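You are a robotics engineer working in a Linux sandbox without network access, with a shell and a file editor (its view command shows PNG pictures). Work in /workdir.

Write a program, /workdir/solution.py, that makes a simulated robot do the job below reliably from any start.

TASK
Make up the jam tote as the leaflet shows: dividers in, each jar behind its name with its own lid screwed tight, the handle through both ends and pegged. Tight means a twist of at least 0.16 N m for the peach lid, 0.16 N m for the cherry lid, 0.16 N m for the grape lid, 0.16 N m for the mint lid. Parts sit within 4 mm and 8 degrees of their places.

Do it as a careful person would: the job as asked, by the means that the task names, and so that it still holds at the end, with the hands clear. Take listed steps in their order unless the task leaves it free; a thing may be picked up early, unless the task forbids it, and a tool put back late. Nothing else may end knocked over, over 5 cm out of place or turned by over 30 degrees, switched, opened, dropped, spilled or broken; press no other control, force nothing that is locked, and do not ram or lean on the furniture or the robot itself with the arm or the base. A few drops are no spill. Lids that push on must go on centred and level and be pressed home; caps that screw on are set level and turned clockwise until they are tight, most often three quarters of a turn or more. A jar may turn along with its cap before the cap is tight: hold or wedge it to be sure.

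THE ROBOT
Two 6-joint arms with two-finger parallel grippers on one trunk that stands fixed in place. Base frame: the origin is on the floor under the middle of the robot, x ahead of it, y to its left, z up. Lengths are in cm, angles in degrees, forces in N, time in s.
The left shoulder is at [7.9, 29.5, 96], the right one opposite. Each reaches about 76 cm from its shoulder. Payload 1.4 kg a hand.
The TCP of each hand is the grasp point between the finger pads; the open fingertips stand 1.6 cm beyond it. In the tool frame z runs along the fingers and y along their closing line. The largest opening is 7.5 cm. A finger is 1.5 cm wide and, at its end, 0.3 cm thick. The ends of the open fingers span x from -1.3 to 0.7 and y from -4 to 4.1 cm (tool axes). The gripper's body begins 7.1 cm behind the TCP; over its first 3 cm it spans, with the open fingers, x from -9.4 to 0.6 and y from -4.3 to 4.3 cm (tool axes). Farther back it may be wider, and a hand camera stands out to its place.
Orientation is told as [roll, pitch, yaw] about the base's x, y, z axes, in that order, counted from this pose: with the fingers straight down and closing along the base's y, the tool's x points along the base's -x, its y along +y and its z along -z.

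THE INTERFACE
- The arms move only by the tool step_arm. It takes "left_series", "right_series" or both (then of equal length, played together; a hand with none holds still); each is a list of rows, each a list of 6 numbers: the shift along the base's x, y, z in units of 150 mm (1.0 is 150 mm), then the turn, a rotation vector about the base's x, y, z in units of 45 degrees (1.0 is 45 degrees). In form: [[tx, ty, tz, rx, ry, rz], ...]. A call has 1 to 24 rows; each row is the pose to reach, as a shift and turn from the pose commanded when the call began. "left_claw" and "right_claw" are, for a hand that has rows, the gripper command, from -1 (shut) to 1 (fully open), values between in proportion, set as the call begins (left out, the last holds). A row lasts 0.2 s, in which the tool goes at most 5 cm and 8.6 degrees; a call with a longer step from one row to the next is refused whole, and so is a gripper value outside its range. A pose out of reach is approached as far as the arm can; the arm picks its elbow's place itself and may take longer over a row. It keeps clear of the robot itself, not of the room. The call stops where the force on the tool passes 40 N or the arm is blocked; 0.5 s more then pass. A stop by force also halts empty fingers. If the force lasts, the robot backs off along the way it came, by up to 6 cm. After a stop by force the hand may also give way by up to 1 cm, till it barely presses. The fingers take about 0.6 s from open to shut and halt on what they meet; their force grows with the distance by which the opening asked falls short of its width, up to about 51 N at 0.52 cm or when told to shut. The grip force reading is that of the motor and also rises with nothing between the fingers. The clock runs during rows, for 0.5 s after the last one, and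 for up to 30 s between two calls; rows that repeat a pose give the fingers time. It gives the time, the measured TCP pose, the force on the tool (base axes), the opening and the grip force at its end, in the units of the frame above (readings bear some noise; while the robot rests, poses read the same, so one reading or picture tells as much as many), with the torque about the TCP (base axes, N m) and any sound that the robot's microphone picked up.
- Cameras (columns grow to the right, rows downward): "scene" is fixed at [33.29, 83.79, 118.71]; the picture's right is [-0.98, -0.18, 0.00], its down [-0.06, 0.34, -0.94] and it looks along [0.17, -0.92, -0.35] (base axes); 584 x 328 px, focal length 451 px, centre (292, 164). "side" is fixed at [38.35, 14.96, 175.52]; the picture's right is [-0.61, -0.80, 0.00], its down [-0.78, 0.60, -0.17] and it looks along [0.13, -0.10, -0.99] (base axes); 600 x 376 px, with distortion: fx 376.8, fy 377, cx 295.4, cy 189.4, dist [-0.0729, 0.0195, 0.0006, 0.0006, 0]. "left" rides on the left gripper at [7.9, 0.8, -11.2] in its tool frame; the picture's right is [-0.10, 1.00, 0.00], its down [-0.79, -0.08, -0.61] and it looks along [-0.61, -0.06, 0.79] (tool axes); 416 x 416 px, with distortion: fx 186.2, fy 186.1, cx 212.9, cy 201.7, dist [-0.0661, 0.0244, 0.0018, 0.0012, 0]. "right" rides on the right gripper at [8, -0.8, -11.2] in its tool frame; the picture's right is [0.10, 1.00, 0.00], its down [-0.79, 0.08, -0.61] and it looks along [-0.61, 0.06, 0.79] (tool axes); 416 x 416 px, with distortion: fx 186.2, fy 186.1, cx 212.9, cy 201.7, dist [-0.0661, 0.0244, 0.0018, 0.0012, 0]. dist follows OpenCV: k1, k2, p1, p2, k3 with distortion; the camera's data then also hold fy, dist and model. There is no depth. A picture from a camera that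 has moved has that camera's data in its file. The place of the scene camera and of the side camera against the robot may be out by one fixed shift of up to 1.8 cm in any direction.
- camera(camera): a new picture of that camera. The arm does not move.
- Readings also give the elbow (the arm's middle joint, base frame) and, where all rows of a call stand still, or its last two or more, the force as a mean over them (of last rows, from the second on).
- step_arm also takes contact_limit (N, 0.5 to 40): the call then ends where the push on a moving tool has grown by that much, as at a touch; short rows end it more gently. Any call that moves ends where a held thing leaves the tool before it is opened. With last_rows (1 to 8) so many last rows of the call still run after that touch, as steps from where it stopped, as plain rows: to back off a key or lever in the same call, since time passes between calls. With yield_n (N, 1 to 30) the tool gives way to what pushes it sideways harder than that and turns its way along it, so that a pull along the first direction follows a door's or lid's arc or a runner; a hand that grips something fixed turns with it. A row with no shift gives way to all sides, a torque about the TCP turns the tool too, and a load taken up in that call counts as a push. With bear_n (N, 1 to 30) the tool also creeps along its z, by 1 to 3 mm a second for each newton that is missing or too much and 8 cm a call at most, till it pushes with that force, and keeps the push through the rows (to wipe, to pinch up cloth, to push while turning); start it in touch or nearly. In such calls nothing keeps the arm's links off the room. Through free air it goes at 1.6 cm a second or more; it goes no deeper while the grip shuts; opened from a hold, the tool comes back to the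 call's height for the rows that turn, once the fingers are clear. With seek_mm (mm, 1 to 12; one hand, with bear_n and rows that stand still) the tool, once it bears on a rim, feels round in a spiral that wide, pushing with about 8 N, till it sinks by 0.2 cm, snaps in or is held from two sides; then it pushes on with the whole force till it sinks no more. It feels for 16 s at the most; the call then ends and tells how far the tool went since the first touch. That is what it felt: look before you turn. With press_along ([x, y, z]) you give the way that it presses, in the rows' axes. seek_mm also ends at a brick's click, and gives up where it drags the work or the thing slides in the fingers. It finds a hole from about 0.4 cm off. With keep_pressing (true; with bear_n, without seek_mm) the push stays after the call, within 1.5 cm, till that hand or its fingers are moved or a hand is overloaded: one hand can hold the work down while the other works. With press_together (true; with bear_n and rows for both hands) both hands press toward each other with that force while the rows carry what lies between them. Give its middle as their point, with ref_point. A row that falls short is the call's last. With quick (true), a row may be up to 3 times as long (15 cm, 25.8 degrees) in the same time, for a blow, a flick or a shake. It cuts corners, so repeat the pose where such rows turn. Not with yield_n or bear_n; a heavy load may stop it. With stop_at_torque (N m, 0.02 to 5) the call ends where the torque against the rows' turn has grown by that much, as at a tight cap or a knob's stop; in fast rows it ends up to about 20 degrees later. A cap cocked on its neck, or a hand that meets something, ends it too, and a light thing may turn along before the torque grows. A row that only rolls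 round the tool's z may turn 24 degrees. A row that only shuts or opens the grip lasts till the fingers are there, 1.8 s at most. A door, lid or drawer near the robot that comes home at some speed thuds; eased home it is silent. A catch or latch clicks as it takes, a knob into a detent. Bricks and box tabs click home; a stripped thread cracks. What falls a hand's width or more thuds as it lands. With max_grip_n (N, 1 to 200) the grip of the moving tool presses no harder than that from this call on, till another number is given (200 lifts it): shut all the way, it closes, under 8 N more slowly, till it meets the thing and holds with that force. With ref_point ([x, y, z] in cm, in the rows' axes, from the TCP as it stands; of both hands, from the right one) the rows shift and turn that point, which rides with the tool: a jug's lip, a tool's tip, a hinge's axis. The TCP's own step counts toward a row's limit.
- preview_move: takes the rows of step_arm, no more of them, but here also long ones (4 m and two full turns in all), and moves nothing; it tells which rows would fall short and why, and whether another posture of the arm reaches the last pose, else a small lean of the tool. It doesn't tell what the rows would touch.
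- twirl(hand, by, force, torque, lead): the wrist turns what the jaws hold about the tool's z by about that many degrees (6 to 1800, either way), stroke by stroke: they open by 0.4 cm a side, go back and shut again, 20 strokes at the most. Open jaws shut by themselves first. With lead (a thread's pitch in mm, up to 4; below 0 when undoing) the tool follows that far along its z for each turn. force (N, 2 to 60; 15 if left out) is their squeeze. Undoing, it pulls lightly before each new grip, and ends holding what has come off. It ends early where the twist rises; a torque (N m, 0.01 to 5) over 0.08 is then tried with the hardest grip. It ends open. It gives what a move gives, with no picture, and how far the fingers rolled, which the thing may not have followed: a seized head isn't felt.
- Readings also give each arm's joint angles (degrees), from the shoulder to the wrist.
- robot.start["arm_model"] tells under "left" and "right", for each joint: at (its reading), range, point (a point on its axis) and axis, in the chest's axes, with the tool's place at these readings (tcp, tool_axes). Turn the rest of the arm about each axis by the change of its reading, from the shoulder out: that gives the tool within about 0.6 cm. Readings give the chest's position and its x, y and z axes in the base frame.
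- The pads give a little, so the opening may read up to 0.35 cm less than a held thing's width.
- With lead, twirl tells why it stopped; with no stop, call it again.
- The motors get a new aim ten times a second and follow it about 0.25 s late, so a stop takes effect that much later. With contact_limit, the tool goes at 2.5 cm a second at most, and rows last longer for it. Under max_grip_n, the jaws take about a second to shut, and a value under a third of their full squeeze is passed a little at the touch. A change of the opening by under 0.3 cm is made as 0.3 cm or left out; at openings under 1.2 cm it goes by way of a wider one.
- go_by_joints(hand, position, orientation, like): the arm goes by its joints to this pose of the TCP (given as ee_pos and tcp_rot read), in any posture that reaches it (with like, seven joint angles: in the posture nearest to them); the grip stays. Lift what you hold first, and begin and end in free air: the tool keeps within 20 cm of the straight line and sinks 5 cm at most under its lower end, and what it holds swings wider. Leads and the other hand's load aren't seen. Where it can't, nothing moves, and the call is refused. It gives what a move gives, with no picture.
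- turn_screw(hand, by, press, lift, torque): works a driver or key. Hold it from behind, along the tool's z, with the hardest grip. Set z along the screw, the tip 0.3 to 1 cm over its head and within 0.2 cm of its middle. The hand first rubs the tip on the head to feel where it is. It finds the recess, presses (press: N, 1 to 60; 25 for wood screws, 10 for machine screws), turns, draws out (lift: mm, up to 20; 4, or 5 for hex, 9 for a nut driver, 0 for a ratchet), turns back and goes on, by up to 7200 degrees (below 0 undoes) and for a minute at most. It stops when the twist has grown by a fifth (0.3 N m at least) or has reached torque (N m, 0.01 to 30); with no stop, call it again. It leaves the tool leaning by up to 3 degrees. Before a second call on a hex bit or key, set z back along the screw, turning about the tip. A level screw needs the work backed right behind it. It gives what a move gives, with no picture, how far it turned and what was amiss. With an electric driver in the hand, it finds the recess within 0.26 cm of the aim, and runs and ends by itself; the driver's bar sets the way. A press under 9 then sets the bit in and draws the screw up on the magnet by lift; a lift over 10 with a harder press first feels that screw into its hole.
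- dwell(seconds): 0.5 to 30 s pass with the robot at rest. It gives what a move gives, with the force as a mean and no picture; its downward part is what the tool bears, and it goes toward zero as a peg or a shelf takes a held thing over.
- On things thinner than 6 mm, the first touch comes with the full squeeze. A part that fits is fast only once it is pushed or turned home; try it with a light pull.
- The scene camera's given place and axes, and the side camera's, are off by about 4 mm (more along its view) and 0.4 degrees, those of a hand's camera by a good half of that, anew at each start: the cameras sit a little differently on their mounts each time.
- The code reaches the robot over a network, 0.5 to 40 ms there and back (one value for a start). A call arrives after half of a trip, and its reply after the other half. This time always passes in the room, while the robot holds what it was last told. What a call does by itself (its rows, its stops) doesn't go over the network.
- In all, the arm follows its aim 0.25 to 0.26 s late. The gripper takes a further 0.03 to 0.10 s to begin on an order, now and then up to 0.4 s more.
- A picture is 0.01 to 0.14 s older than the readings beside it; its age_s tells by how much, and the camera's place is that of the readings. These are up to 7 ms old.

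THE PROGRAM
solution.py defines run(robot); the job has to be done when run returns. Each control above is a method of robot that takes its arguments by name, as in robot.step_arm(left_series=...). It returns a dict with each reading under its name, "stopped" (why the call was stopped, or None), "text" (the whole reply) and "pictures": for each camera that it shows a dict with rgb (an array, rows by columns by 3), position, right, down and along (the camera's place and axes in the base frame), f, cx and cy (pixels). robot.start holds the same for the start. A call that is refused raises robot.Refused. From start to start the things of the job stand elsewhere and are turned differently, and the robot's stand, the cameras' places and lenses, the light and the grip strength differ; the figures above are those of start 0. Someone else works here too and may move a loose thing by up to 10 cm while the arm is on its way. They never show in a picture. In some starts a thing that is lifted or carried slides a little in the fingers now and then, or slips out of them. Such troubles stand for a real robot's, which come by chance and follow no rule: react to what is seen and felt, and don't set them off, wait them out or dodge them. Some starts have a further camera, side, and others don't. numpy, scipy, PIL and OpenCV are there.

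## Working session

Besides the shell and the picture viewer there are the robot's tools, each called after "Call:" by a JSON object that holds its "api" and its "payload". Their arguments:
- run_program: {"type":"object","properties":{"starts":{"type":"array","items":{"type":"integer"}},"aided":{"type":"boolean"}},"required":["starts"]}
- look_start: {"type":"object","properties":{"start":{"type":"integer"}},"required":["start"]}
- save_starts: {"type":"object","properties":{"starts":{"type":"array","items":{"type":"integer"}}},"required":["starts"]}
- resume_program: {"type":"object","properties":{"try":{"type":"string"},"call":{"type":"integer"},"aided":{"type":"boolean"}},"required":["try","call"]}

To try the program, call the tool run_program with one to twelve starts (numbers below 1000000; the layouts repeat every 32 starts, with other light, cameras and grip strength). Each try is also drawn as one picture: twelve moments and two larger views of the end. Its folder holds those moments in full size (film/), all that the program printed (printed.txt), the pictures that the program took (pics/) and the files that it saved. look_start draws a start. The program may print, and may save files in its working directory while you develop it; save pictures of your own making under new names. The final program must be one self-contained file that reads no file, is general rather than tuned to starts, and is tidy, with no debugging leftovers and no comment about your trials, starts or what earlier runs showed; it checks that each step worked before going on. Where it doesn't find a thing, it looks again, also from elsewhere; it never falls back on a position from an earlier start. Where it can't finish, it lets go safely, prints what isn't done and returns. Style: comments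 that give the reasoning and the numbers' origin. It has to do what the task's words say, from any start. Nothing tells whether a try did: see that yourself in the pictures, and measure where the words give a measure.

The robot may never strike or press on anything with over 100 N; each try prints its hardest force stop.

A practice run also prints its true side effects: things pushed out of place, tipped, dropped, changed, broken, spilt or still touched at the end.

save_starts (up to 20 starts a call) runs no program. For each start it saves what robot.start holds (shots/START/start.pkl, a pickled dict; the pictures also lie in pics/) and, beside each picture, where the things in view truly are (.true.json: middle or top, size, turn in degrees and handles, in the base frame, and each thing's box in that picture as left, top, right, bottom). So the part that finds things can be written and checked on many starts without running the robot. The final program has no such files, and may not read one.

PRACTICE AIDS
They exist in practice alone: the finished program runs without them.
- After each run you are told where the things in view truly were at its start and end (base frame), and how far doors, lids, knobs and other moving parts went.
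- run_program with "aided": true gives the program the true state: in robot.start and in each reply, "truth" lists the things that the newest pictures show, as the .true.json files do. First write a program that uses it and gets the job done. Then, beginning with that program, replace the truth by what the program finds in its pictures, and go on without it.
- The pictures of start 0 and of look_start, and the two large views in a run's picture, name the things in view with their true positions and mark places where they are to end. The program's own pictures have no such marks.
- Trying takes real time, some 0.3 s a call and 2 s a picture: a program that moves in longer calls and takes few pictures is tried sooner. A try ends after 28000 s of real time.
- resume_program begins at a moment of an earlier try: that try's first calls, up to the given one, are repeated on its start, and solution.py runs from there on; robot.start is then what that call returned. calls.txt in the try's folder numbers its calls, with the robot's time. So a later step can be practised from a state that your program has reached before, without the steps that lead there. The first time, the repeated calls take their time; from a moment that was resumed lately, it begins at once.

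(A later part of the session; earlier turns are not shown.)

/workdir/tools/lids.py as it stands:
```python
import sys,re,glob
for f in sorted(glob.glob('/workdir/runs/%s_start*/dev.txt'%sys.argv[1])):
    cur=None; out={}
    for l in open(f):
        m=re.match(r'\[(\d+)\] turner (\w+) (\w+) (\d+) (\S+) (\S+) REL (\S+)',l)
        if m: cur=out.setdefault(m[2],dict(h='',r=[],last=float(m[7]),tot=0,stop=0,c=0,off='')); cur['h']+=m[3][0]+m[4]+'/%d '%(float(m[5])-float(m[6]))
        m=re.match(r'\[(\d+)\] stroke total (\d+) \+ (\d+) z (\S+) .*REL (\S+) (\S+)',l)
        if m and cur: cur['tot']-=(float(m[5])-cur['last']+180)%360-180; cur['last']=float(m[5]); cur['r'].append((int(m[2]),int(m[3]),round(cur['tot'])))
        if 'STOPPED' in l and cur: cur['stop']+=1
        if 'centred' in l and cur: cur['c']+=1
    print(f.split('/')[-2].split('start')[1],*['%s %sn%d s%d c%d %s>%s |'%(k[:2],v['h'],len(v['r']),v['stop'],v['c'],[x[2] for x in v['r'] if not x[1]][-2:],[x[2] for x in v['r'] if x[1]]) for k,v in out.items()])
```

Call:
{"api": "run_program", "payload": {"starts": [10,12,1,2,0,15,6,3,7,17,9,11], "aided": true}}

```text
start 10: the program ran to its end; ended at 412 s after 221 calls; force stops 0; side effects: none; picture: runs/045_start10/film.png
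truly, at the start (base frame, cm): divider middle [45.5, -1.5, 76.4], turned -90.0 degrees; divider middle [45.5, -6.5, 76.4], turned -90.0 degrees; peach jam jar middle [61.0, 13.5, 77.4], turned -90.0 degrees; cherry jam jar middle [43.1, 15.3, 77.4], turned 81.0 degrees; grape jam jar middle [53.0, 8.0, 77.4], turned -90.0 degrees; mint jam jar middle [67.5, 7.5, 77.4], turned -90.0 degrees; handle bar middle [67.5, -13.0, 76.6], turned -90.0 degrees; handle peg middle [45.5, -12.8, 76.6], turned -90.0 degrees; handle peg middle [45.5, -17.2, 76.6], turned -90.0 degrees; peach lid middle [53.0, -26.0, 75.4], turned -90.0 degrees; cherry lid middle [61.0, -31.5, 75.4], turned -90.0 degrees; grape lid middle [44.5, -24.0, 75.4], turned -90.0 degrees; mint lid middle [45.5, -31.8, 75.4], turned -90.0 degrees; wooden tote middle [56.0, -9.0, 81.1], turned -90.0 degrees; prep board middle [56.0, -9.0, 75.4], turned -90.0 degrees; orange t-shirt middle [61.1, 34.3, 77.2], its own corners (two of the hem, then the upper outer ends) [[61.6, 26.4, 74.1], [60.7, 33.6, 74.1], [70.9, 39.2, 74.1], [53.4, 28.8, 74.1]], the middle of its top edge [63.3, 42.7, 74.5], 21% lying open
truly, at the end (base frame, cm): divider middle [55.7, -3.8, 77.0], turned -91.0 degrees; divider middle [55.4, -14.5, 77.0], turned -91.0 degrees; peach jam jar middle [61.0, 13.5, 77.4], turned -90.0 degrees; cherry jam jar middle [43.1, 15.3, 77.4], turned 81.0 degrees; grape jam jar middle [55.3, -11.8, 78.0], turned -32.0 degrees; mint jam jar middle [67.5, 7.5, 77.4], turned -90.0 degrees; handle bar middle [67.5, -13.0, 76.6], turned -90.0 degrees; handle peg middle [45.5, -12.8, 76.6], turned -90.0 degrees; handle peg middle [45.5, -17.2, 76.6], turned -90.0 degrees; peach lid middle [53.0, -26.0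, 75.4], turned -90.0 degrees; cherry lid middle [61.0, -31.5, 75.4], turned -90.0 degrees; grape lid middle [55.3, -11.8, 80.3], turned 68.0 degrees; mint lid middle [45.5, -31.8, 75.4], turned -90.0 degrees; orange t-shirt middle [61.1, 34.3, 77.2], its own corners (two of the hem, then the upper outer ends) [[61.6, 26.4, 74.1], [60.7, 33.6, 74.1], [70.9, 39.2, 74.1], [53.4, 28.8, 74.1]], the middle of its top edge [63.3, 42.7, 74.5], 21% lying open; wooden tote middle [55.6, -9.1, 81.1], turned -91.0 degrees; prep board middle [56.0, -9.0, 75.4], turned -90.0 degrees
The tote is made up.

start 12: the program ran to its end; ended at 819 s after 485 calls; force stops 0; side effects: none; picture: runs/045_start12/film.png
truly, at the start (base frame, cm): divider middle [45.5, -1.5, 76.4], turned -90.0 degrees; divider middle [45.5, -6.5, 76.4], turned -90.0 degrees; peach jam jar middle [61.0, 13.5, 77.4], turned -90.0 degrees; cherry jam jar middle [45.0, 13.5, 77.4], turned -90.0 degrees; grape jam jar middle [53.0, 8.0, 77.4], turned -90.0 degrees; mint jam jar middle [67.5, 7.5, 77.4], turned -90.0 degrees; handle bar middle [67.5, -13.0, 76.6], turned -90.0 degrees; handle peg middle [45.5, -12.8, 76.6], turned -90.0 degrees; handle peg middle [45.5, -17.2, 76.6], turned -90.0 degrees; peach lid middle [53.3, -24.8, 75.4], turned 101.0 degrees; cherry lid middle [62.7, -31.7, 75.4], turned -58.0 degrees; grape lid middle [44.5, -24.0, 75.4], turned -90.0 degrees; mint lid middle [45.5, -31.8, 75.4], turned -90.0 degrees; orange t-shirt middle [61.1, 34.3, 77.2], its own corners (two of the hem, then the upper outer ends) [[61.6, 26.4, 74.1], [60.7, 33.6, 74.1], [70.9, 39.2, 74.1], [53.4, 28.8, 74.1]], the middle of its top edge [63.3, 42.7, 74.5], 21% lying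 open
truly, at the end (base frame, cm): divider middle [52.4, -1.6, 77.0], turned -88.0 degrees; divider middle [52.7, -12.3, 77.0], turned -88.0 degrees; peach jam jar middle [61.0, 13.5, 77.4], turned -90.0 degrees; cherry jam jar middle [45.0, 13.5, 77.4], turned -90.0 degrees; grape jam jar middle [52.6, -9.6, 78.0], turned -133.0 degrees; mint jam jar middle [53.2, -15.0, 78.0], turned 100.0 degrees; handle bar middle [67.5, -13.0, 76.6], turned -90.0 degrees; handle peg middle [45.5, -12.8, 76.6], turned -90.0 degrees; handle peg middle [45.5, -17.2, 76.6], turned -90.0 degrees; peach lid middle [53.3, -24.8, 75.4], turned 101.0 degrees; cherry lid middle [62.7, -31.7, 75.4], turned -58.0 degrees; grape lid middle [52.6, -9.6, 80.3], turned 25.0 degrees; mint lid middle [53.2, -15.0, 80.3], turned 174.0 degrees; orange t-shirt middle [61.1, 34.3, 77.2], its own corners (two of the hem, then the upper outer ends) [[61.6, 26.4, 74.1], [60.7, 33.6, 74.1], [70.9, 39.2, 74.1], [53.4, 28.8, 74.1]], the middle of its top edge [63.3, 42.7, 74.5], 21% lying open; wooden tote middle [52.6, -6.9, 81.1], turned -88.0 degrees; prep board middle [56.0, -9.0, 75.4], turned -90.0 degrees
Trouble (screw the mint lid tight): the tote was moved
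The tote is made up.

start 1: the program ran to its end; ended at 579 s after 351 calls; force stops 0; side effects: none; picture: runs/045_start1/film.png
truly, at the start (base frame, cm): divider middle [45.5, 3.5, 76.4], turned -90.0 degrees; divider middle [45.5, -1.5, 76.4], turned -90.0 degrees; peach jam jar middle [61.0, 18.5, 77.4], turned -90.0 degrees; cherry jam jar middle [43.7, 17.3, 77.4], turned -106.0 degrees; grape jam jar middle [53.0, 13.0, 77.4], turned -90.0 degrees; mint jam jar middle [67.5, 12.5, 77.4], turned -90.0 degrees; handle bar middle [67.5, -8.0, 76.6], turned -90.0 degrees; handle peg middle [45.5, -7.8, 76.6], turned -90.0 degrees; handle peg middle [45.5, -12.2, 76.6], turned -90.0 degrees; peach lid middle [53.0, -21.0, 75.4], turned -90.0 degrees; cherry lid middle [61.0, -26.5, 75.4], turned -90.0 degrees; grape lid middle [44.5, -19.0, 75.4], turned -90.0 degrees; mint lid middle [45.5, -26.8, 75.4], turned -90.0 degrees; wooden tote middle [56.0, -4.0, 81.1], turned -90.0 degrees; prep board middle [56.0, -4.0, 75.4], turned -90.0 degrees; orange t-shirt middle [61.1, 39.3, 77.2], its own corners (two of the hem, then the upper outer ends) [[61.6, 31.4, 74.1], [60.7, 38.6, 74.1], [70.9, 44.2, 74.1], [53.4, 33.8, 74.1]], the middle of its top edge [63.3, 47.7, 74.5], 21% lying open
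truly, at the end (base frame, cm): divider middle [51.5, 4.5, 77.0], turned -85.0 degrees; divider middle [52.3, -5.9, 77.0], turned -85.0 degrees; peach jam jar middle [61.0, 18.5, 77.4], turned -90.0 degrees; cherry jam jar middle [43.7, 17.3, 77.4], turned -106.0 degrees; grape jam jar middle [53.0, 13.0, 77.4], turned -90.0 degrees; mint jam jar middle [52.6, -8.5, 78.0], turned 67.0 degrees; handle bar middle [67.5, -8.0, 76.6], turned -90.0 degrees; handle peg middle [45.5, -7.8, 76.6], turned -90.0 degrees; handle peg middle [45.5, -12.2, 76.6], turned -90.0 degrees; peach lid middle [53.0, -21.0, 75.4], turned -90.0 degrees; cherry lid middle [61.0, -26.5, 75.4], turned -90.0 degrees; grape lid middle [44.5, -19.0, 75.4], turned -90.0 degrees; mint lid middle [52.6, -8.5, 80.3], turned -12.0 degrees; orange t-shirt middle [61.1, 39.3, 77.2], its own corners (two of the hem, then the upper outer ends) [[61.6, 31.4, 74.1], [60.7, 38.6, 74.1], [70.9, 44.2, 74.1], [53.4, 33.8, 74.1]], the middle of its top edge [63.3, 47.7, 74.5], 21% lying open; wooden tote middle [51.9, -0.7, 81.1], turned -85.0 degrees; prep board middle [56.0, -4.0, 75.4], turned -90.0 degrees
Trouble (put the mint jar behind its name): the mint jar slipped out
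The tote is made up.

start 2: the program ran to its end; ended at 562 s after 352 calls; force stops 0; side effects: none; picture: runs/045_start2/film.png
truly, at the start (base frame, cm): divider middle [45.5, 3.5, 76.4], turned -90.0 degrees; divider middle [45.5, -1.5, 76.4], turned -90.0 degrees; peach jam jar middle [61.0, 18.5, 77.4], turned -90.0 degrees; cherry jam jar middle [45.0, 18.5, 77.4], turned -90.0 degrees; grape jam jar middle [53.1, 11.4, 77.4], turned 81.0 degrees; mint jam jar middle [67.5, 12.5, 77.4], turned -90.0 degrees; handle bar middle [67.5, -8.0, 76.6], turned -90.0 degrees; handle peg middle [45.5, -7.8, 76.6], turned -90.0 degrees; handle peg middle [45.5, -12.2, 76.6], turned -90.0 degrees; peach lid middle [53.0, -21.0, 75.4], turned -90.0 degrees; cherry lid middle [61.0, -26.5, 75.4], turned -90.0 degrees; grape lid middle [46.1, -20.1, 75.4], turned 139.0 degrees; mint lid middle [45.5, -26.8, 75.4], turned -90.0 degrees; wooden tote middle [56.0, -4.0, 81.1], turned -90.0 degrees; prep board middle [56.0, -4.0, 75.4], turned -90.0 degrees; orange t-shirt middle [61.1, 39.3, 77.2], its own corners (two of the hem, then the upper outer ends) [[61.6, 31.4, 74.1], [60.7, 38.6, 74.1], [70.9, 44.2, 74.1], [53.4, 33.8, 74.1]], the middle of its top edge [63.3, 47.7, 74.5], 21% lying open
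truly, at the end (base frame, cm): divider middle [53.2, 2.9, 77.0], turned -85.0 degrees; divider middle [53.9, -7.5, 77.0], turned -85.0 degrees; peach jam jar middle [61.0, 18.5, 77.4], turned -90.0 degrees; cherry jam jar middle [45.0, 18.5, 77.4], turned -90.0 degrees; grape jam jar middle [53.1, 11.4, 77.4], turned 81.0 degrees; mint jam jar middle [54.2, -9.9, 78.0], turned 105.0 degrees; handle bar middle [67.5, -8.0, 76.6], turned -90.0 degrees; handle peg middle [45.5, -7.8, 76.6], turned -90.0 degrees; handle peg middle [45.5, -12.2, 76.6], turned -90.0 degrees; peach lid middle [53.0, -21.0, 75.4], turned -90.0 degrees; cherry lid middle [61.0, -26.5, 75.4], turned -90.0 degrees; grape lid middle [46.1, -20.1, 75.4], turned 139.0 degrees; mint lid middle [54.2, -9.9, 80.3], turned -150.0 degrees; orange t-shirt middle [61.1, 39.3, 77.2], its own corners (two of the hem, then the upper outer ends) [[61.6, 31.4, 74.1], [60.7, 38.6, 74.1], [70.9, 44.2, 74.1], [53.4, 33.8, 74.1]], the middle of its top edge [63.3, 47.7, 74.5], 21% lying open; wooden tote middle [53.5, -2.3, 81.1], turned -85.0 degrees; prep board middle [56.0, -4.0, 75.4], turned -90.0 degrees
Trouble (screw the mint lid tight): the tote was moved
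The tote is made up.

start 0: the program ran to its end; ended at 96 s after 48 calls; force stops 0; side effects: none; picture: runs/045_start0/film.png
truly, at the start (base frame, cm): divider middle [45.5, 13.5, 76.4], turned -90.0 degrees; divider middle [45.5, 8.5, 76.4], turned -90.0 degrees; peach jam jar middle [61.0, 28.5, 77.4], turned -90.0 degrees; cherry jam jar middle [45.0, 28.5, 77.4], turned -90.0 degrees; grape jam jar middle [53.0, 23.0, 77.4], turned -90.0 degrees; mint jam jar middle [67.5, 22.5, 77.4], turned -90.0 degrees; handle bar middle [67.5, 2.0, 76.6], turned -90.0 degrees; handle peg middle [45.5, 2.2, 76.6], turned -90.0 degrees; handle peg middle [45.5, -2.2, 76.6], turned -90.0 degrees; peach lid middle [53.0, -11.0, 75.4], turned -90.0 degrees; cherry lid middle [61.0, -16.5, 75.4], turned -90.0 degrees; grape lid middle [46.4, -9.5, 75.4], turned -173.0 degrees; mint lid middle [45.5, -16.8, 75.4], turned -90.0 degrees; wooden tote middle [56.0, 6.0, 81.1], turned -90.0 degrees; prep board middle [56.0, 6.0, 75.4], turned -90.0 degrees; orange t-shirt middle [61.1, 49.3, 77.2], its own corners (two of the hem, then the upper outer ends) [[61.6, 41.4, 74.1], [60.7, 48.6, 74.1], [70.9, 54.2, 74.1], [53.4, 43.8, 74.1]], the middle of its top edge [63.3, 57.7, 74.5], 21% lying open
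truly, at the end (base frame, cm): divider middle [49.8, 10.4, 75.6], turned -94.0 degrees; divider middle [45.5, 8.5, 76.4], turned -90.0 degrees; peach jam jar middle [61.0, 28.5, 77.4], turned -90.0 degrees; cherry jam jar middle [45.0, 28.5, 77.4], turned -90.0 degrees; grape jam jar middle [53.0, 23.0, 77.4], turned -90.0 degrees; mint jam jar middle [67.5, 22.5, 77.4], turned -90.0 degrees; handle bar middle [67.5, 2.0, 76.6], turned -90.0 degrees; handle peg middle [45.5, 2.2, 76.6], turned -90.0 degrees; handle peg middle [45.5, -2.2, 76.6], turned -90.0 degrees; peach lid middle [53.0, -11.0, 75.4], turned -90.0 degrees; cherry lid middle [61.0, -16.5, 75.4], turned -90.0 degrees; grape lid middle [46.4, -9.5, 75.4], turned -173.0 degrees; mint lid middle [45.5, -16.8, 75.4], turned -90.0 degrees; orange t-shirt middle [61.1, 49.3, 77.2], its own corners (two of the hem, then the upper outer ends) [[61.6, 41.4, 74.1], [60.7, 48.6, 74.1], [70.9, 54.2, 74.1], [53.4, 43.8, 74.1]], the middle of its top edge [63.3, 57.7, 74.5], 21% lying open; wooden tote middle [56.0, 6.0, 81.1], turned -90.0 degrees; prep board middle [56.0, 6.0, 75.4], turned -90.0 degrees
Trouble (put the left divider in): (practice) dropped the divider
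Trouble (stand the divider up): the divider is out of reach
Trouble (stand the divider up): the divider is out of reach
Trouble (stand the divider up): the divider is out of reach
Trouble (stand the divider up): the divider is out of reach
Trouble (stand the divider up): the divider is out of reach
Trouble (stand the divider up): the divider is out of reach
Not done: stand the divider up; put the left divider in; put the right divider in

start 15: the program ran to its end; ended at 77 s after 40 calls; force stops 0; side effects: none; picture: runs/045_start15/film.png
truly, at the start (base frame, cm): divider middle [45.5, -1.5, 76.4], turned -90.0 degrees; divider middle [45.5, -6.5, 76.4], turned -90.0 degrees; peach jam jar middle [59.6, 14.6, 77.4], turned 100.0 degrees; cherry jam jar middle [45.0, 13.5, 77.4], turned -90.0 degrees; grape jam jar middle [52.0, 9.9, 77.4], turned 68.0 degrees; mint jam jar middle [67.5, 7.5, 77.4], turned -90.0 degrees; handle bar middle [67.5, -13.0, 76.6], turned -90.0 degrees; handle peg middle [45.5, -12.8, 76.6], turned -90.0 degrees; handle peg middle [45.5, -17.2, 76.6], turned -90.0 degrees; peach lid middle [53.0, -26.0, 75.4], turned -90.0 degrees; cherry lid middle [61.0, -31.5, 75.4], turned -90.0 degrees; grape lid middle [46.2, -24.4, 75.4], turned -158.0 degrees; mint lid middle [45.5, -31.8, 75.4], turned -90.0 degrees; wooden tote middle [56.0, -9.0, 81.1], turned -90.0 degrees; prep board middle [56.0, -9.0, 75.4], turned -90.0 degrees; orange t-shirt middle [61.1, 34.3, 77.2], its own corners (two of the hem, then the upper outer ends) [[61.6, 26.4, 74.1], [60.7, 33.6, 74.1], [70.9, 39.2, 74.1], [53.4, 28.8, 74.1]], the middle of its top edge [63.3, 42.7, 74.5], 21% lying open
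truly, at the end (base frame, cm): divider middle [48.1, 0.2, 75.6], turned 82.0 degrees; divider middle [45.5, -6.5, 76.4], turned -90.0 degrees; peach jam jar middle [59.6, 14.6, 77.4], turned 100.0 degrees; cherry jam jar middle [45.0, 13.5, 77.4], turned -90.0 degrees; grape jam jar middle [52.0, 9.9, 77.4], turned 68.0 degrees; mint jam jar middle [67.5, 7.5, 77.4], turned -90.0 degrees; handle bar middle [67.5, -13.0, 76.6], turned -90.0 degrees; handle peg middle [45.5, -12.8, 76.6], turned -90.0 degrees; handle peg middle [45.5, -17.2, 76.6], turned -90.0 degrees; peach lid middle [53.0, -26.0, 75.4], turned -90.0 degrees; cherry lid middle [61.0, -31.5, 75.4], turned -90.0 degrees; grape lid middle [46.2, -24.4, 75.4], turned -158.0 degrees; mint lid middle [45.5, -31.8, 75.4], turned -90.0 degrees; orange t-shirt middle [61.1, 34.3, 77.2], its own corners (two of the hem, then the upper outer ends) [[61.6, 26.4, 74.1], [60.7, 33.6, 74.1], [70.9, 39.2, 74.1], [53.4, 28.8, 74.1]], the middle of its top edge [63.3, 42.7, 74.5], 21% lying open; wooden tote middle [56.0, -9.0, 81.1], turned -90.0 degrees; prep board middle [56.0, -9.0, 75.4], turned -90.0 degrees
Trouble (put the left divider in): (practice) dropped the divider
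Trouble (stand the divider up): the divider is out of reach
Trouble (stand the divider up): the divider is out of reach
Trouble (stand the divider up): the divider is out of reach
Trouble (stand the divider up): the divider is out of reach
Trouble (stand the divider up): the divider is out of reach
Trouble (stand the divider up): the divider is out of reach
Not done: stand the divider up; put the left divider in; put the right divider in

start 6: the program ran to its end; ended at 665 s after 268 calls; force stops 0; side effects: none; picture: runs/045_start6/film.png
truly, at the start (base frame, cm): divider middle [45.5, 3.5, 76.4], turned -90.0 degrees; divider middle [45.5, -1.5, 76.4], turned -90.0 degrees; peach jam jar middle [62.2, 18.3, 77.4], turned -177.0 degrees; cherry jam jar middle [45.0, 18.5, 77.4], turned -90.0 degrees; grape jam jar middle [53.0, 13.0, 77.4], turned -90.0 degrees; mint jam jar middle [67.5, 12.5, 77.4], turned -90.0 degrees; handle bar middle [67.5, -8.0, 76.6], turned -90.0 degrees; handle peg middle [45.5, -7.8, 76.6], turned -90.0 degrees; handle peg middle [45.5, -12.2, 76.6], turned -90.0 degrees; peach lid middle [53.0, -21.0, 75.4], turned -90.0 degrees; cherry lid middle [61.0, -26.5, 75.4], turned -90.0 degrees; grape lid middle [45.7, -17.3, 75.4], turned -62.0 degrees; mint lid middle [45.5, -26.8, 75.4], turned -90.0 degrees; wooden tote middle [56.0, -4.0, 81.1], turned -90.0 degrees; orange t-shirt middle [61.1, 39.3, 77.2], its own corners (two of the hem, then the upper outer ends) [[61.6, 31.4, 74.1], [60.7, 38.6, 74.1], [70.9, 44.2, 74.1], [53.4, 33.8, 74.1]], the middle of its top edge [63.3, 47.7, 74.5], 21% lying open; prep board middle [56.0, -4.0, 75.4], turned -90.0 degrees
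truly, at the end (base frame, cm): divider middle [49.1, 0.1, 75.5], turned -107.0 degrees; divider middle [55.9, 1.3, 77.0], turned -89.0 degrees; peach jam jar middle [62.2, 18.3, 77.4], turned -177.0 degrees; cherry jam jar middle [45.0, 18.5, 77.4], turned -90.0 degrees; grape jam jar middle [53.0, 13.0, 77.4], turned -90.0 degrees; mint jam jar middle [67.5, 12.5, 77.4], turned -90.0 degrees; handle bar middle [67.5, -8.0, 76.6], turned -90.0 degrees; handle peg middle [45.5, -7.8, 76.6], turned -90.0 degrees; handle peg middle [45.5, -12.2, 76.6], turned -90.0 degrees; peach lid middle [53.0, -21.0, 75.4], turned -90.0 degrees; cherry lid middle [61.0, -26.5, 75.4], turned -90.0 degrees; grape lid middle [45.7, -17.3, 75.4], turned -62.0 degrees; mint lid middle [45.5, -26.8, 75.4], turned -90.0 degrees; orange t-shirt middle [61.1, 39.3, 77.2], its own corners (two of the hem, then the upper outer ends) [[61.6, 31.4, 74.1], [60.7, 38.6, 74.1], [70.9, 44.2, 74.1], [53.4, 33.8, 74.1]], the middle of its top edge [63.3, 47.7, 74.5], 21% lying open; wooden tote middle [55.9, -4.0, 81.1], turned -90.0 degrees
Trouble (put the left divider in): (practice) dropped the divider
Trouble (put the left divider in): the divider was moved
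Trouble (put the left divider in): cannot find the divider
Trouble (put the right divider in): cannot find the divider
Trouble (put the right divider in): cannot find the divider
Trouble (put the right divider in): cannot find the divider
Trouble (put the right divider in): cannot find the divider
Trouble (put the right divider in): cannot find the divider
Trouble (put the right divider in): cannot find the divider
Not done: put the right divider in

start 3: the program ran to its end; ended at 182 s after 95 calls; force stops 0; side effects: none; picture: runs/045_start3/film.png
truly, at the start (base frame, cm): divider middle [45.5, 13.5, 76.4], turned -90.0 degrees; divider middle [45.5, 8.5, 76.4], turned -90.0 degrees; peach jam jar middle [61.0, 28.5, 77.4], turned -90.0 degrees; cherry jam jar middle [44.5, 27.1, 77.4], turned 159.0 degrees; grape jam jar middle [53.0, 23.0, 77.4], turned -90.0 degrees; mint jam jar middle [67.5, 22.5, 77.4], turned -90.0 degrees; handle bar middle [67.5, 2.0, 76.6], turned -90.0 degrees; handle peg middle [45.5, 2.2, 76.6], turned -90.0 degrees; handle peg middle [45.5, -2.2, 76.6], turned -90.0 degrees; peach lid middle [53.0, -11.0, 75.4], turned -90.0 degrees; cherry lid middle [61.0, -16.5, 75.4], turned -90.0 degrees; grape lid middle [44.5, -9.0, 75.4], turned -90.0 degrees; mint lid middle [45.5, -16.8, 75.4], turned -90.0 degrees; wooden tote middle [56.0, 6.0, 81.1], turned -90.0 degrees; prep board middle [56.0, 6.0, 75.4], turned -90.0 degrees
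truly, at the end (base frame, cm): divider middle [55.9, 11.3, 77.0], turned -90.0 degrees; divider middle [55.9, 0.7, 77.0], turned -90.0 degrees; peach jam jar middle [55.6, 14.1, 78.0], turned -22.0 degrees; cherry jam jar middle [44.5, 27.1, 77.4], turned 159.0 degrees; grape jam jar middle [53.0, 23.0, 77.4], turned -90.0 degrees; mint jam jar middle [67.5, 22.5, 77.4], turned -90.0 degrees; handle bar middle [67.5, 2.0, 76.6], turned -90.0 degrees; handle peg middle [45.5, 2.2, 76.6], turned -90.0 degrees; handle peg middle [45.5, -2.2, 76.6], turned -90.0 degrees; peach lid middle [53.0, -11.0, 75.4], turned -90.0 degrees; cherry lid middle [61.0, -16.5, 75.4], turned -90.0 degrees; grape lid middle [44.5, -9.0, 75.4], turned -90.0 degrees; mint lid middle [45.5, -16.8, 75.4], turned -90.0 degrees; wooden tote middle [55.9, 6.0, 81.1], turned -90.0 degrees; prep board middle [56.0, 6.0, 75.4], turned -90.0 degrees; jam tote leaflet middle [89.2, 12.5, 87.3], turned -85.0 degrees
Trouble (put the peach jar behind its name): out of the left arm's reach
Trouble (clearing the left hand): no free way for the left arm
The tote is made up.

start 7: the program ran to its end; ended at 192 s after 104 calls; force stops 0; side effects: none; picture: runs/045_start7/film.png
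truly, at the start (base frame, cm): divider middle [45.5, 3.5, 76.4], turned -90.0 degrees; divider middle [45.5, -1.5, 76.4], turned -90.0 degrees; peach jam jar middle [61.0, 18.5, 77.4], turned -90.0 degrees; cherry jam jar middle [45.0, 18.5, 77.4], turned -90.0 degrees; grape jam jar middle [53.0, 13.0, 77.4], turned -90.0 degrees; mint jam jar middle [67.5, 12.5, 77.4], turned -90.0 degrees; handle bar middle [67.5, -8.0, 76.6], turned -90.0 degrees; handle peg middle [45.5, -7.8, 76.6], turned -90.0 degrees; handle peg middle [45.5, -12.2, 76.6], turned -90.0 degrees; peach lid middle [53.0, -21.0, 75.4], turned -90.0 degrees; cherry lid middle [61.0, -26.5, 75.4], turned -90.0 degrees; grape lid middle [43.6, -19.8, 75.4], turned -85.0 degrees; mint lid middle [45.5, -26.8, 75.4], turned -90.0 degrees; wooden tote middle [56.0, -4.0, 81.1], turned -90.0 degrees; prep board middle [56.0, -4.0, 75.4], turned -90.0 degrees; orange t-shirt middle [61.1, 39.3, 77.2], its own corners (two of the hem, then the upper outer ends) [[61.6, 31.4, 74.1], [60.7, 38.6, 74.1], [70.9, 44.2, 74.1], [53.4, 33.8, 74.1]], the middle of its top edge [63.3, 47.7, 74.5], 21% lying open
truly, at the end (base frame, cm): divider middle [55.9, 1.2, 77.0], turned -91.0 degrees; divider middle [55.9, -9.4, 77.0], turned -89.0 degrees; peach jam jar middle [61.0, 18.5, 77.4], turned -90.0 degrees; cherry jam jar middle [45.0, 18.5, 77.4], turned -90.0 degrees; grape jam jar middle [55.9, -6.7, 78.0], turned -106.0 degrees; mint jam jar middle [67.5, 12.5, 77.4], turned -90.0 degrees; handle bar middle [67.5, -8.0, 76.6], turned -90.0 degrees; handle peg middle [45.5, -7.8, 76.6], turned -90.0 degrees; handle peg middle [45.5, -12.2, 76.6], turned -90.0 degrees; peach lid middle [53.0, -21.0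, 75.4], turned -90.0 degrees; cherry lid middle [61.0, -26.5, 75.4], turned -90.0 degrees; grape lid middle [43.6, -19.8, 75.4], turned -85.0 degrees; mint lid middle [45.5, -26.8, 75.4], turned -90.0 degrees; orange t-shirt middle [61.1, 39.3, 77.2], its own corners (two of the hem, then the upper outer ends) [[61.6, 31.4, 74.1], [60.7, 38.6, 74.1], [70.9, 44.2, 74.1], [53.4, 33.8, 74.1]], the middle of its top edge [63.3, 47.7, 74.5], 21% lying open; wooden tote middle [55.9, -4.1, 81.1], turned -90.0 degrees; prep board middle [56.0, -4.0, 75.4], turned -90.0 degrees
Trouble (put the grape jar behind its name): out of the left arm's reach
The tote is made up.

start 17: the program ran to its end; ended at 194 s after 110 calls; force stops 0; side effects: none; picture: runs/045_start17/film.png
truly, at the start (base frame, cm): divider middle [45.5, -1.5, 76.4], turned -90.0 degrees; divider middle [45.5, -6.5, 76.4], turned -90.0 degrees; peach jam jar middle [61.0, 13.5, 77.4], turned -90.0 degrees; cherry jam jar middle [46.3, 15.0, 77.4], turned -53.0 degrees; grape jam jar middle [54.3, 9.7, 77.4], turned 124.0 degrees; mint jam jar middle [67.5, 7.5, 77.4], turned -90.0 degrees; handle bar middle [67.5, -13.0, 76.6], turned -90.0 degrees; handle peg middle [45.5, -12.8, 76.6], turned -90.0 degrees; handle peg middle [45.5, -17.2, 76.6], turned -90.0 degrees; peach lid middle [53.0, -26.0, 75.4], turned -90.0 degrees; cherry lid middle [61.0, -31.5, 75.4], turned -90.0 degrees; grape lid middle [46.8, -25.6, 75.4], turned 99.0 degrees; mint lid middle [45.5, -31.8, 75.4], turned -90.0 degrees; wooden tote middle [56.0, -9.0, 81.1], turned -90.0 degrees; prep board middle [56.0, -9.0, 75.4], turned -90.0 degrees; orange t-shirt middle [61.1, 34.3, 77.2], its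 own corners (two of the hem, then the upper outer ends) [[61.6, 26.4, 74.1], [60.7, 33.6, 74.1], [70.9, 39.2, 74.1], [53.4, 28.8, 74.1]], the middle of its top edge [63.3, 42.7, 74.5], 21% lying open
truly, at the end (base frame, cm): divider middle [55.8, -3.7, 77.0], turned -90.0 degrees; divider middle [55.9, -14.3, 77.0], turned -90.0 degrees; peach jam jar middle [61.0, 13.5, 77.4], turned -90.0 degrees; cherry jam jar middle [46.3, 15.0, 77.4], turned -53.0 degrees; grape jam jar middle [54.3, 9.7, 77.4], turned 124.0 degrees; mint jam jar middle [56.0, -17.0, 78.0], turned -96.0 degrees; handle bar middle [67.5, -13.0, 76.6], turned -90.0 degrees; handle peg middle [45.5, -12.8, 76.6], turned -90.0 degrees; handle peg middle [45.5, -17.2, 76.6], turned -90.0 degrees; peach lid middle [53.0, -26.0, 75.4], turned -90.0 degrees; cherry lid middle [61.0, -31.5, 75.4], turned -90.0 degrees; grape lid middle [46.8, -25.6, 75.4], turned 99.0 degrees; mint lid middle [45.5, -31.8, 75.4], turned -90.0 degrees; orange t-shirt middle [61.1, 34.3, 77.2], its own corners (two of the hem, then the upper outer ends) [[61.6, 26.4, 74.1], [60.7, 33.6, 74.1], [70.9, 39.2, 74.1], [53.4, 28.8, 74.1]], the middle of its top edge [63.3, 42.7, 74.5], 21% lying open; wooden tote middle [55.8, -9.0, 81.1], turned -90.0 degrees; prep board middle [56.0, -9.0, 75.4], turned -90.0 degrees
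Trouble (put the mint jar behind its name): out of the left arm's reach
The tote is made up.

start 9: the program ran to its end; ended at 458 s after 215 calls; force stops 0; side effects: none; picture: runs/045_start9/film.png
truly, at the start (base frame, cm): divider middle [45.5, 3.5, 76.4], turned -90.0 degrees; divider middle [45.5, -1.5, 76.4], turned -90.0 degrees; peach jam jar middle [61.0, 18.5, 77.4], turned -90.0 degrees; cherry jam jar middle [45.0, 18.5, 77.4], turned -90.0 degrees; grape jam jar middle [53.0, 13.0, 77.4], turned -90.0 degrees; mint jam jar middle [67.5, 12.5, 77.4], turned -90.0 degrees; handle bar middle [67.5, -8.0, 76.6], turned -90.0 degrees; handle peg middle [48.7, -7.1, 75.4], turned -91.0 degrees; handle peg middle [47.2, -12.3, 76.6], turned -26.0 degrees; peach lid middle [53.0, -21.0, 75.4], turned -90.0 degrees; cherry lid middle [60.2, -24.7, 75.4], turned -170.0 degrees; grape lid middle [44.5, -19.0, 75.4], turned -90.0 degrees; mint lid middle [45.5, -26.8, 75.4], turned -90.0 degrees; orange t-shirt middle [61.1, 39.3, 77.2], its own corners (two of the hem, then the upper outer ends) [[61.6, 31.4, 74.1], [60.7, 38.6, 74.1], [70.9, 44.2, 74.1], [53.4, 33.8, 74.1]], the middle of its top edge [63.3, 47.7, 74.5], 21% lying open
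truly, at the end (base frame, cm): divider middle [45.5, 3.5, 76.4], turned -90.0 degrees; divider middle [45.5, -1.5, 76.4], turned -90.0 degrees; peach jam jar middle [61.0, 18.5, 77.4], turned -90.0 degrees; cherry jam jar middle [45.0, 18.5, 77.4], turned -90.0 degrees; grape jam jar middle [53.0, 13.0, 77.4], turned -90.0 degrees; mint jam jar middle [67.5, 12.5, 77.4], turned -90.0 degrees; handle bar middle [59.0, 8.5, 85.0], turned -101.0 degrees; handle peg middle [48.5, -6.8, 75.4], turned -90.0 degrees; handle peg middle [61.3, 20.1, 83.3], turned 159.0 degrees; peach lid middle [53.0, -21.0, 75.4], turned -90.0 degrees; cherry lid middle [60.2, -24.7, 75.4], turned -170.0 degrees; grape lid middle [44.5, -19.0, 75.4], turned -90.0 degrees; mint lid middle [45.5, -26.8, 75.4], turned -90.0 degrees; orange t-shirt middle [61.1, 39.3, 77.2], its own corners (two of the hem, then the upper outer ends) [[61.6, 31.4, 74.1], [60.7, 38.6, 74.1], [70.9, 44.2, 74.1], [53.4, 33.8, 74.1]], the middle of its top edge [63.3, 47.7, 74.5], 21% lying open; wooden tote middle [54.9, -4.2, 81.1], turned -109.0 degrees; prep board middle [56.0, -4.0, 75.4], turned -90.0 degrees
Trouble (peg the handle's left end): cannot find the peg
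Trouble (peg the handle's left end): the peg does not show in its place
Trouble (peg the handle's left end): cannot find the peg
Trouble (peg the handle's left end): the peg is out of reach
Trouble (peg the handle's left end): the peg is out of reach
Trouble (peg the handle's left end): the peg is out of reach
Not done: peg the handle's left end; peg the handle's right end

start 11: the program ran to its end; ended at 305 s after 198 calls; force stops 0; side effects: none; picture: runs/045_start11/film.png
truly, at the start (base frame, cm): divider middle [45.5, 3.5, 76.4], turned -90.0 degrees; divider middle [45.5, -1.5, 76.4], turned -90.0 degrees; peach jam jar middle [60.7, 19.9, 77.4], turned -177.0 degrees; cherry jam jar middle [45.0, 18.5, 77.4], turned -90.0 degrees; grape jam jar middle [53.0, 13.0, 77.4], turned -90.0 degrees; mint jam jar middle [67.5, 12.5, 77.4], turned -90.0 degrees; handle bar middle [67.5, -8.0, 76.6], turned -90.0 degrees; handle peg middle [45.5, -7.8, 76.6], turned -90.0 degrees; handle peg middle [49.0, -13.7, 75.4], turned -61.0 degrees; peach lid middle [54.3, -19.8, 75.4], turned 57.0 degrees; cherry lid middle [61.0, -26.5, 75.4], turned -90.0 degrees; grape lid middle [44.5, -19.0, 75.4], turned -90.0 degrees; mint lid middle [45.5, -26.8, 75.4], turned -90.0 degrees; orange t-shirt middle [61.1, 39.3, 77.2], its own corners (two of the hem, then the upper outer ends) [[61.6, 31.4, 74.1], [60.7, 38.6, 74.1], [70.9, 44.2, 74.1], [53.4, 33.8, 74.1]], the middle of its top edge [63.3, 47.7, 74.5], 21% lying open; wooden tote middle [56.0, -4.0, 81.1], turned -90.0 degrees; prep board middle [56.0, -4.0, 75.4], turned -90.0 degrees
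truly, at the end (base frame, cm): divider middle [45.5, 3.3, 76.4], turned -90.0 degrees; divider middle [45.5, -1.5, 76.4], turned -90.0 degrees; peach jam jar middle [60.7, 19.9, 77.4], turned -177.0 degrees; cherry jam jar middle [45.0, 18.5, 77.4], turned -90.0 degrees; grape jam jar middle [53.0, 13.0, 77.4], turned -90.0 degrees; mint jam jar middle [67.5, 12.5, 77.4], turned -90.0 degrees; handle bar middle [55.8, -3.4, 85.4], turned -90.0 degrees; handle peg middle [55.8, 8.6, 85.8], turned -72.0 degrees; handle peg middle [55.9, -15.4, 85.8], turned -66.0 degrees; peach lid middle [54.3, -19.8, 75.4], turned 57.0 degrees; cherry lid middle [61.0, -26.5, 75.4], turned -90.0 degrees; grape lid middle [44.5, -19.0, 75.4], turned -90.0 degrees; mint lid middle [45.5, -26.8, 75.4], turned -90.0 degrees; orange t-shirt middle [61.1, 39.3, 77.2], its own corners (two of the hem, then the upper outer ends) [[61.6, 31.4, 74.1], [60.7, 38.6, 74.1], [70.9, 44.2, 74.1], [53.4, 33.8, 74.1]], the middle of its top edge [63.3, 47.7, 74.5], 21% lying open; wooden tote middle [55.8, -3.3, 81.1], turned -90.0 degrees; prep board middle [56.0, -4.0, 75.4], turned -90.0 degrees
Trouble (peg the handle's right end): the peg had to be moved first
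The tote is made up.
```

```bash
cd /workdir; python3 tools/lids.py 045 | grep "|"; for s in 12 1 2; do echo == $s; grep -E "turner|stroke total 300|centred|\] down|STOPPED|Trouble" runs/045_start$s/dev.txt | sed 's/; the commanded.*//; s/np.float64//g' | cut -c1-210; done
```

```text
1 mi l55/22 n23 s9 c3 [254, 257]>[258, 259, 261, 261, 262, 262, 263, 263, 263] |
10 gr r50/70 n9 s0 c2 [248, 262]>[263, 270, 270, 270] |
12 mi l60/20 r15/32 n22 s6 c1 [253, 253]>[256, 259, 262, 262, 264, 264, 264] | gr r25/70 n9 s0 c3 [248, 253]>[260, 268, 267, 267] |
2 mi l55/20 l50/22 n25 s11 c2 [252, 256]>[257, 258, 258, 259, 260, 260, 262, 262, 266, 266] |
== 12
[163] turner mint left 60 -47.5 -67.5 REL -22.0 -132.0 [55.9, -17.0, 78.0] 80.6 0 [([55.9, -9.0, 81.1], -90.0)]
[261] stroke total 300 + 0 z 4.33 [0.06 0.13] 26 (0.6412668593585873, 50) REL 85.0 -177.0 [55.9, -16.7, 78.0] 80.3 0 [([55.9, -9.1, 81.1], -90.0)]
[263] STOPPED stopped in row 9 (left hand): the arm was blocked
[268] stroke total 300 + 4 z 4.27 [0.13 0.05] 27.2 (0.5554392510550368, 54) REL 82.0 -177.0 [55.6, -16.4, 78.0] 80.3 0 [([55.4, -8.6, 81.1], -90.0)]
[272] STOPPED stopped in row 8 (left hand): the arm was blocked
[277] stroke total 300 + 11 z 4.33 [-0.    0.08] 28.4 (0.5542174955493222, 58) REL 79.0 -177.0 [55.1, -16.1, 78.0] 80.3 0 [([55.0, -8.3, 81.1], -89.0)]
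[285] STOPPED stopped in row 8 (left hand): the arm was blocked
[290] stroke total 300 + 18 z 4.34 [0.07 0.02] 29.599999999999998 (0.5206236783948125, 59) REL 76.0 -177.0 [54.7, -15.8, 78.0] 80.4 1 [([54.4, -7.8, 81.1], -89.0)]
[298] STOPPED stopped in row 8 (left hand): the arm was blocked
[303] stroke total 300 + 26 z 4.34 [0.03 0.  ] 30.799999999999997 (0.45412720332590073, 56) REL 76.0 -179.0 [54.2, -15.4, 78.0] 80.3 0 [([53.8, -7.2, 81.1], -89.0)]
[307] STOPPED stopped in row 8 (left hand): the arm was blocked
[312] stroke total 300 + 34 z 4.37 [0.04 0.12] 31 (0.4952281878606459, 48) REL 74.0 -172.0 [53.5, -15.0, 78.0] 80.3 0 [([53.1, -6.8, 81.1], -89.0)]
[322] STOPPED stopped in row 8 (left hand): the arm was blocked
[327] PRINT Trouble (screw the mint lid tight): the tote was moved
[341] turner mint right 15 107.5 75.0 REL 74.0 -170.0 [53.2, -15.0, 78.0] 80.3 0 [([52.6, -6.8, 81.1], -88.0)]
[349] stroke total 300 + 65 z 4.30 [-0.21 -0.05] 26.0 (0.48031446576504266, 55) REL 74.0 163.0 [52.7, -14.8, 78.0] 80.3 0 [([52.6, -6.9, 81.1], -88.0)]
[355] stroke total 300 + 91 z 4.31 [-0.22 -0.15] 26.0 (0.5195943986969233, 57) REL 74.0 138.0 [52.7, -14.9, 78.0] 80.3 0 [([52.6, -6.9, 81.1], -88.0)]
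[361] centred [0. 0.] [ 0.07 -0.02] (0.5370211113297311, 58) REL 74.0 106.0 [53.0, -14.8, 78.0] 80.3 0 [([52.6, -6.9, 81.1], -88.0)]
[364] down 4.271537203122991 [ 0.11 -0.03] (0.7791501370210951, 90) REL 74.0 106.0 [53.0, -14.8, 78.0] 80.3 0 [([52.6, -6.9, 81.1], -88.0)]
[394] turner grape right 25 105.0 35.0 REL 66.0 -121.0 [52.5, -9.4, 78.0] 80.6 0 [([52.6, -6.9, 81.1], -88.0)]
[430] stroke total 300 + 0 z 4.33 [-0.2 -0.4] 26 (0.5882189290409929, 85) REL 173.0 148.0 [52.5, -9.9, 78.0] 80.3 0 [([52.6, -6.9, 81.1], -88.0)]
[438] stroke total 300 + 26 z 4.32 [-0.23 -0.21] 26.0 (0.5496022562686109, 84) REL 166.0 129.0 [52.5, -9.8, 78.0] 80.3 0 [([52.6, -6.9, 81.1], -88.0)]
[444] stroke total 300 + 52 z 4.33 [-0.17 -0.3 ] 26.0 (0.6175060743851593, 86) REL 158.0 111.0 [52.5, -9.9, 78.0] 80.3 0 [([52.6, -6.9, 81.1], -88.0)]
[450] stroke total 300 + 78 z 4.33 [-0.11 -0.31] 26.0 (0.5743862600692723, 87) REL 159.0 86.0 [52.6, -9.9, 78.0] 80.3 0 [([52.6, -6.9, 81.1], -88.0)]
[458] stroke total 300 + 104 z 4.33 [-0.23 -0.31] 26.0 (0.6086603976156939, 82) REL 159.0 60.0 [52.5, -9.9, 78.0] 80.3 0 [([52.6, -6.9, 81.1], -88.0)]
[466] centred [0. 0.] [-0.25 -0.19] (0.5663387255321848, 87) REL 158.0 -8.0 [52.4, -9.8, 78.0] 80.3 0 [([52.6, -6.9, 81.1], -88.0)]
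[472] centred [0.18 0.13] [-0.24 -0.3 ] (0.5661134276577802, 86) REL 158.0 -70.0 [52.5, -9.9, 78.0] 80.3 0 [([52.6, -6.9, 81.1], -88.0)]
[478] centred [0.34 0.34] [-0.13 -0.05] (0.578107360098357, 95) REL 158.0 -133.0 [52.6, -9.6, 78.0] 80.3 0 [([52.6, -6.9, 81.1], -88.0)]
[481] down 4.29153276179608 [-0.16 -0.01] (0.6614788659490495, 85) REL 158.0 -133.0 [52.6, -9.6, 78.0] 80.3 0 [([52.6, -6.9, 81.1], -88.0)]
== 1
[72] STOPPED stopped in row 13 (left hand): the held thing left the tool
[72] PRINT Trouble (put the mint jar behind its name): the mint jar slipped out
[154] turner mint left 55 -47.5 -70.0 REL -176.0 177.0 [55.8, -11.8, 78.0] 80.6 0 [([55.8, -4.0, 81.1], -90.0)]
[240] stroke total 300 + 0 z 4.31 [0.18 0.13] 26 (0.635221217512714, 42) REL -73.0 120.0 [56.0, -11.6, 78.0] 80.3 0 [([55.8, -4.0, 81.1], -90.0)]
[242] STOPPED stopped in row 7 (left hand): the arm was blocked
[247] stroke total 300 + 8 z 4.31 [ 0.04 -0.03] 27.2 (0.6099494086071374, 46) REL -74.0 118.0 [55.8, -11.8, 78.0] 80.3 0 [([55.7, -3.9, 81.1], -89.0)]
[251] STOPPED stopped in row 7 (left hand): the arm was blocked
[256] stroke total 300 + 18 z 4.30 [ 0.03 -0.05] 28.4 (0.6108488197503082, 45) REL -75.0 118.0 [55.6, -11.6, 78.0] 80.3 0 [([55.4, -3.7, 81.1], -89.0)]
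[260] STOPPED stopped in row 7 (left hand): the arm was blocked
[265] stroke total 300 + 28 z 4.30 [-0.08 -0.13] 29.599999999999998 (0.6568789686281647, 48) REL -77.0 122.0 [55.1, -11.2, 78.0] 80.3 0 [([54.9, -3.3, 81.1], -87.0)]
[271] STOPPED stopped in row 7 (left hand): the arm was blocked
[276] stroke total 300 + 35 z 4.31 [-0.13 -0.06] 30.799999999999997 (0.6130341067443527, 48) REL -77.0 124.0 [54.7, -10.8, 78.0] 80.3 0 [([54.3, -2.9, 81.1], -87.0)]
[282] STOPPED stopped in row 7 (left hand): the arm was blocked
[287] stroke total 300 + 45 z 4.31 [-0.14 -0.1 ] 31 (0.6142121942031388, 50) REL -78.0 127.0 [54.2, -10.3, 78.0] 80.3 0 [([53.7, -2.4, 81.1], -86.0)]
[293] STOPPED stopped in row 7 (left hand): the arm was blocked
[298] stroke total 300 + 52 z 4.31 [-0.13 -0.  ] 31 (0.6181645858730332, 40) REL -78.0 128.0 [53.7, -9.7, 78.0] 80.3 0 [([53.3, -2.0, 81.1], -86.0)]
[302] STOPPED stopped in row 7 (left hand): the arm was blocked
[307] stroke total 300 + 61 z 4.30 [-0.04 -0.06] 31 (0.7230017813692721, 61) REL -79.0 130.0 [53.3, -9.4, 78.0] 80.3 0 [([52.7, -1.4, 81.1], -85.0)]
[311] STOPPED stopped in row 7 (left hand): the arm was blocked
[316] stroke total 300 + 70 z 4.30 [-0.1 -0. ] 31 (0.5661847683770902, 38) REL -79.0 129.0 [52.9, -9.0, 78.0] 80.3 0 [([52.4, -1.1, 81.1], -85.0)]
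[320] STOPPED stopped in row 7 (left hand): the arm was blocked
[325] stroke total 300 + 81 z 4.31 [ 0.03 -0.07] 31 (0.6061164280324831, 45) REL -79.0 129.0 [52.6, -8.6, 78.0] 80.3 0 [([51.9, -0.7, 81.1], -85.0)]
[333] centred [0. 0.] [0.09 0.19] (0.6194740308315899, 43) REL -79.0 108.0 [52.7, -8.4, 78.0] 80.3 0 [([51.9, -0.7, 81.1], -85.0)]
[339] centred [-0.06 -0.13] [0.26 0.26] (0.5640341046255065, 44) REL -79.0 88.0 [52.7, -8.3, 78.0] 80.3 0 [([51.9, -0.7, 81.1], -85.0)]
[345] centred [-0.24 -0.31] [0.   0.03] (0.5785747742371931, 42) REL -79.0 67.0 [52.6, -8.5, 78.0] 80.3 0 [([51.9, -0.7, 81.1], -85.0)]
[348] down 4.242057830317287 [0.09 0.02] (0.7069203381934663, 88) REL -79.0 67.0 [52.6, -8.5, 78.0] 80.3 0 [([51.9, -0.7, 81.1], -85.0)]
== 2
[136] turner mint left 55 -50.0 -70.0 REL 11.0 -136.0 [55.9, -11.9, 78.0] 80.6 0 [([55.9, -4.0, 81.1], -90.0)]
[232] stroke total 300 + 0 z 4.33 [0.11 0.25] 26 (0.5779155959442887, 50) REL 115.0 -178.0 [56.0, -11.7, 78.0] 80.3 0 [([55.9, -4.0, 81.1], -90.0)]
[234] STOPPED stopped in row 9 (left hand): the arm was blocked
[239] stroke total 300 + 9 z 4.32 [0.18 0.18] 27.2 (0.5481342027487318, 47) REL 114.0 177.0 [56.1, -11.6, 78.0] 80.3 0 [([55.7, -3.9, 81.1], -89.0)]
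[241] STOPPED stopped in row 7 (left hand): the arm was blocked
[246] stroke total 300 + 17 z 4.32 [-0.12  0.12] 28.4 (0.5556439413060272, 53) REL 113.0 173.0 [55.6, -11.6, 78.0] 80.3 0 [([55.5, -3.8, 81.1], -89.0)]
[250] STOPPED stopped in row 7 (left hand): the arm was blocked
[255] stroke total 300 + 24 z 4.33 [0.14 0.19] 29.599999999999998 (0.5443213786054439, 50) REL 113.0 169.0 [55.6, -11.3, 78.0] 80.3 0 [([55.2, -3.6, 81.1], -88.0)]
[259] STOPPED stopped in row 7 (left hand): the arm was blocked
[264] stroke total 300 + 31 z 4.32 [-0.13  0.07] 30.799999999999997 (0.5559015217774145, 50) REL 112.0 167.0 [55.1, -11.1, 78.0] 80.3 0 [([54.9, -3.3, 81.1], -88.0)]
[268] STOPPED stopped in row 7 (left hand): the arm was blocked
[273] PRINT Trouble (screw the mint lid tight): the tote was moved
[286] turner mint left 50 -47.5 -70.0 REL 110.0 167.0 [54.5, -10.7, 78.0] 80.3 0 [([54.2, -2.8, 81.1], -87.0)]
[288] STOPPED stopped in row 8 (left hand): the arm was blocked
[293] stroke total 300 + 46 z 4.32 [0.17 0.1 ] 27.2 (0.4447004097134941, 73) REL 111.0 162.0 [54.9, -10.6, 78.0] 80.3 0 [([54.2, -2.8, 81.1], -87.0)]
[295] STOPPED stopped in row 7 (left hand): the arm was blocked
[300] stroke total 300 + 53 z 4.34 [0.18 0.08] 28.4 (0.4679601885547149, 75) REL 111.0 157.0 [54.9, -10.6, 78.0] 80.3 0 [([54.2, -2.8, 81.1], -87.0)]
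[302] STOPPED stopped in row 7 (left hand): the arm was blocked
[307] stroke total 300 + 61 z 4.31 [0.03 0.02] 29.599999999999998 (0.44829756372204566, 74) REL 109.0 154.0 [54.7, -10.6, 78.0] 80.3 0 [([54.2, -2.8, 81.1], -87.0)]
[309] STOPPED stopped in row 7 (left hand): the arm was blocked
[314] stroke total 300 + 70 z 4.31 [0.21 0.11] 30.799999999999997 (0.42839892862439827, 69) REL 109.0 150.0 [54.8, -10.3, 78.0] 80.3 0 [([54.1, -2.7, 81.1], -86.0)]
[318] STOPPED stopped in row 7 (left hand): the arm was blocked
[323] stroke total 300 + 80 z 4.31 [0.26 0.13] 31 (0.42704474600003034, 68) REL 105.0 150.0 [54.6, -10.2, 78.0] 80.3 0 [([53.8, -2.5, 81.1], -86.0)]
[327] STOPPED stopped in row 7 (left hand): the arm was blocked
[332] stroke total 300 + 88 z 4.31 [0.15 0.1 ] 31 (0.4253325819605941, 66) REL 105.0 146.0 [54.3, -9.9, 78.0] 80.3 0 [([53.5, -2.3, 81.1], -85.0)]
[340] centred [0. 0.] [0.22 0.14] (0.44273430964965266, 70) REL 105.0 125.0 [54.3, -9.9, 78.0] 80.3 0 [([53.5, -2.3, 81.1], -85.0)]
[346] centred [-0.15 -0.1 ] [0.11 0.14] (0.4629078779364316, 73) REL 105.0 105.0 [54.2, -9.9, 78.0] 80.3 0 [([53.5, -2.3, 81.1], -85.0)]
[349] down 4.298768070731029 [0.1  0.23] (0.6020704359967805, 83) REL 105.0 105.0 [54.2, -9.9, 78.0] 80.3 0 [([53.5, -2.3, 81.1], -85.0)]
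```

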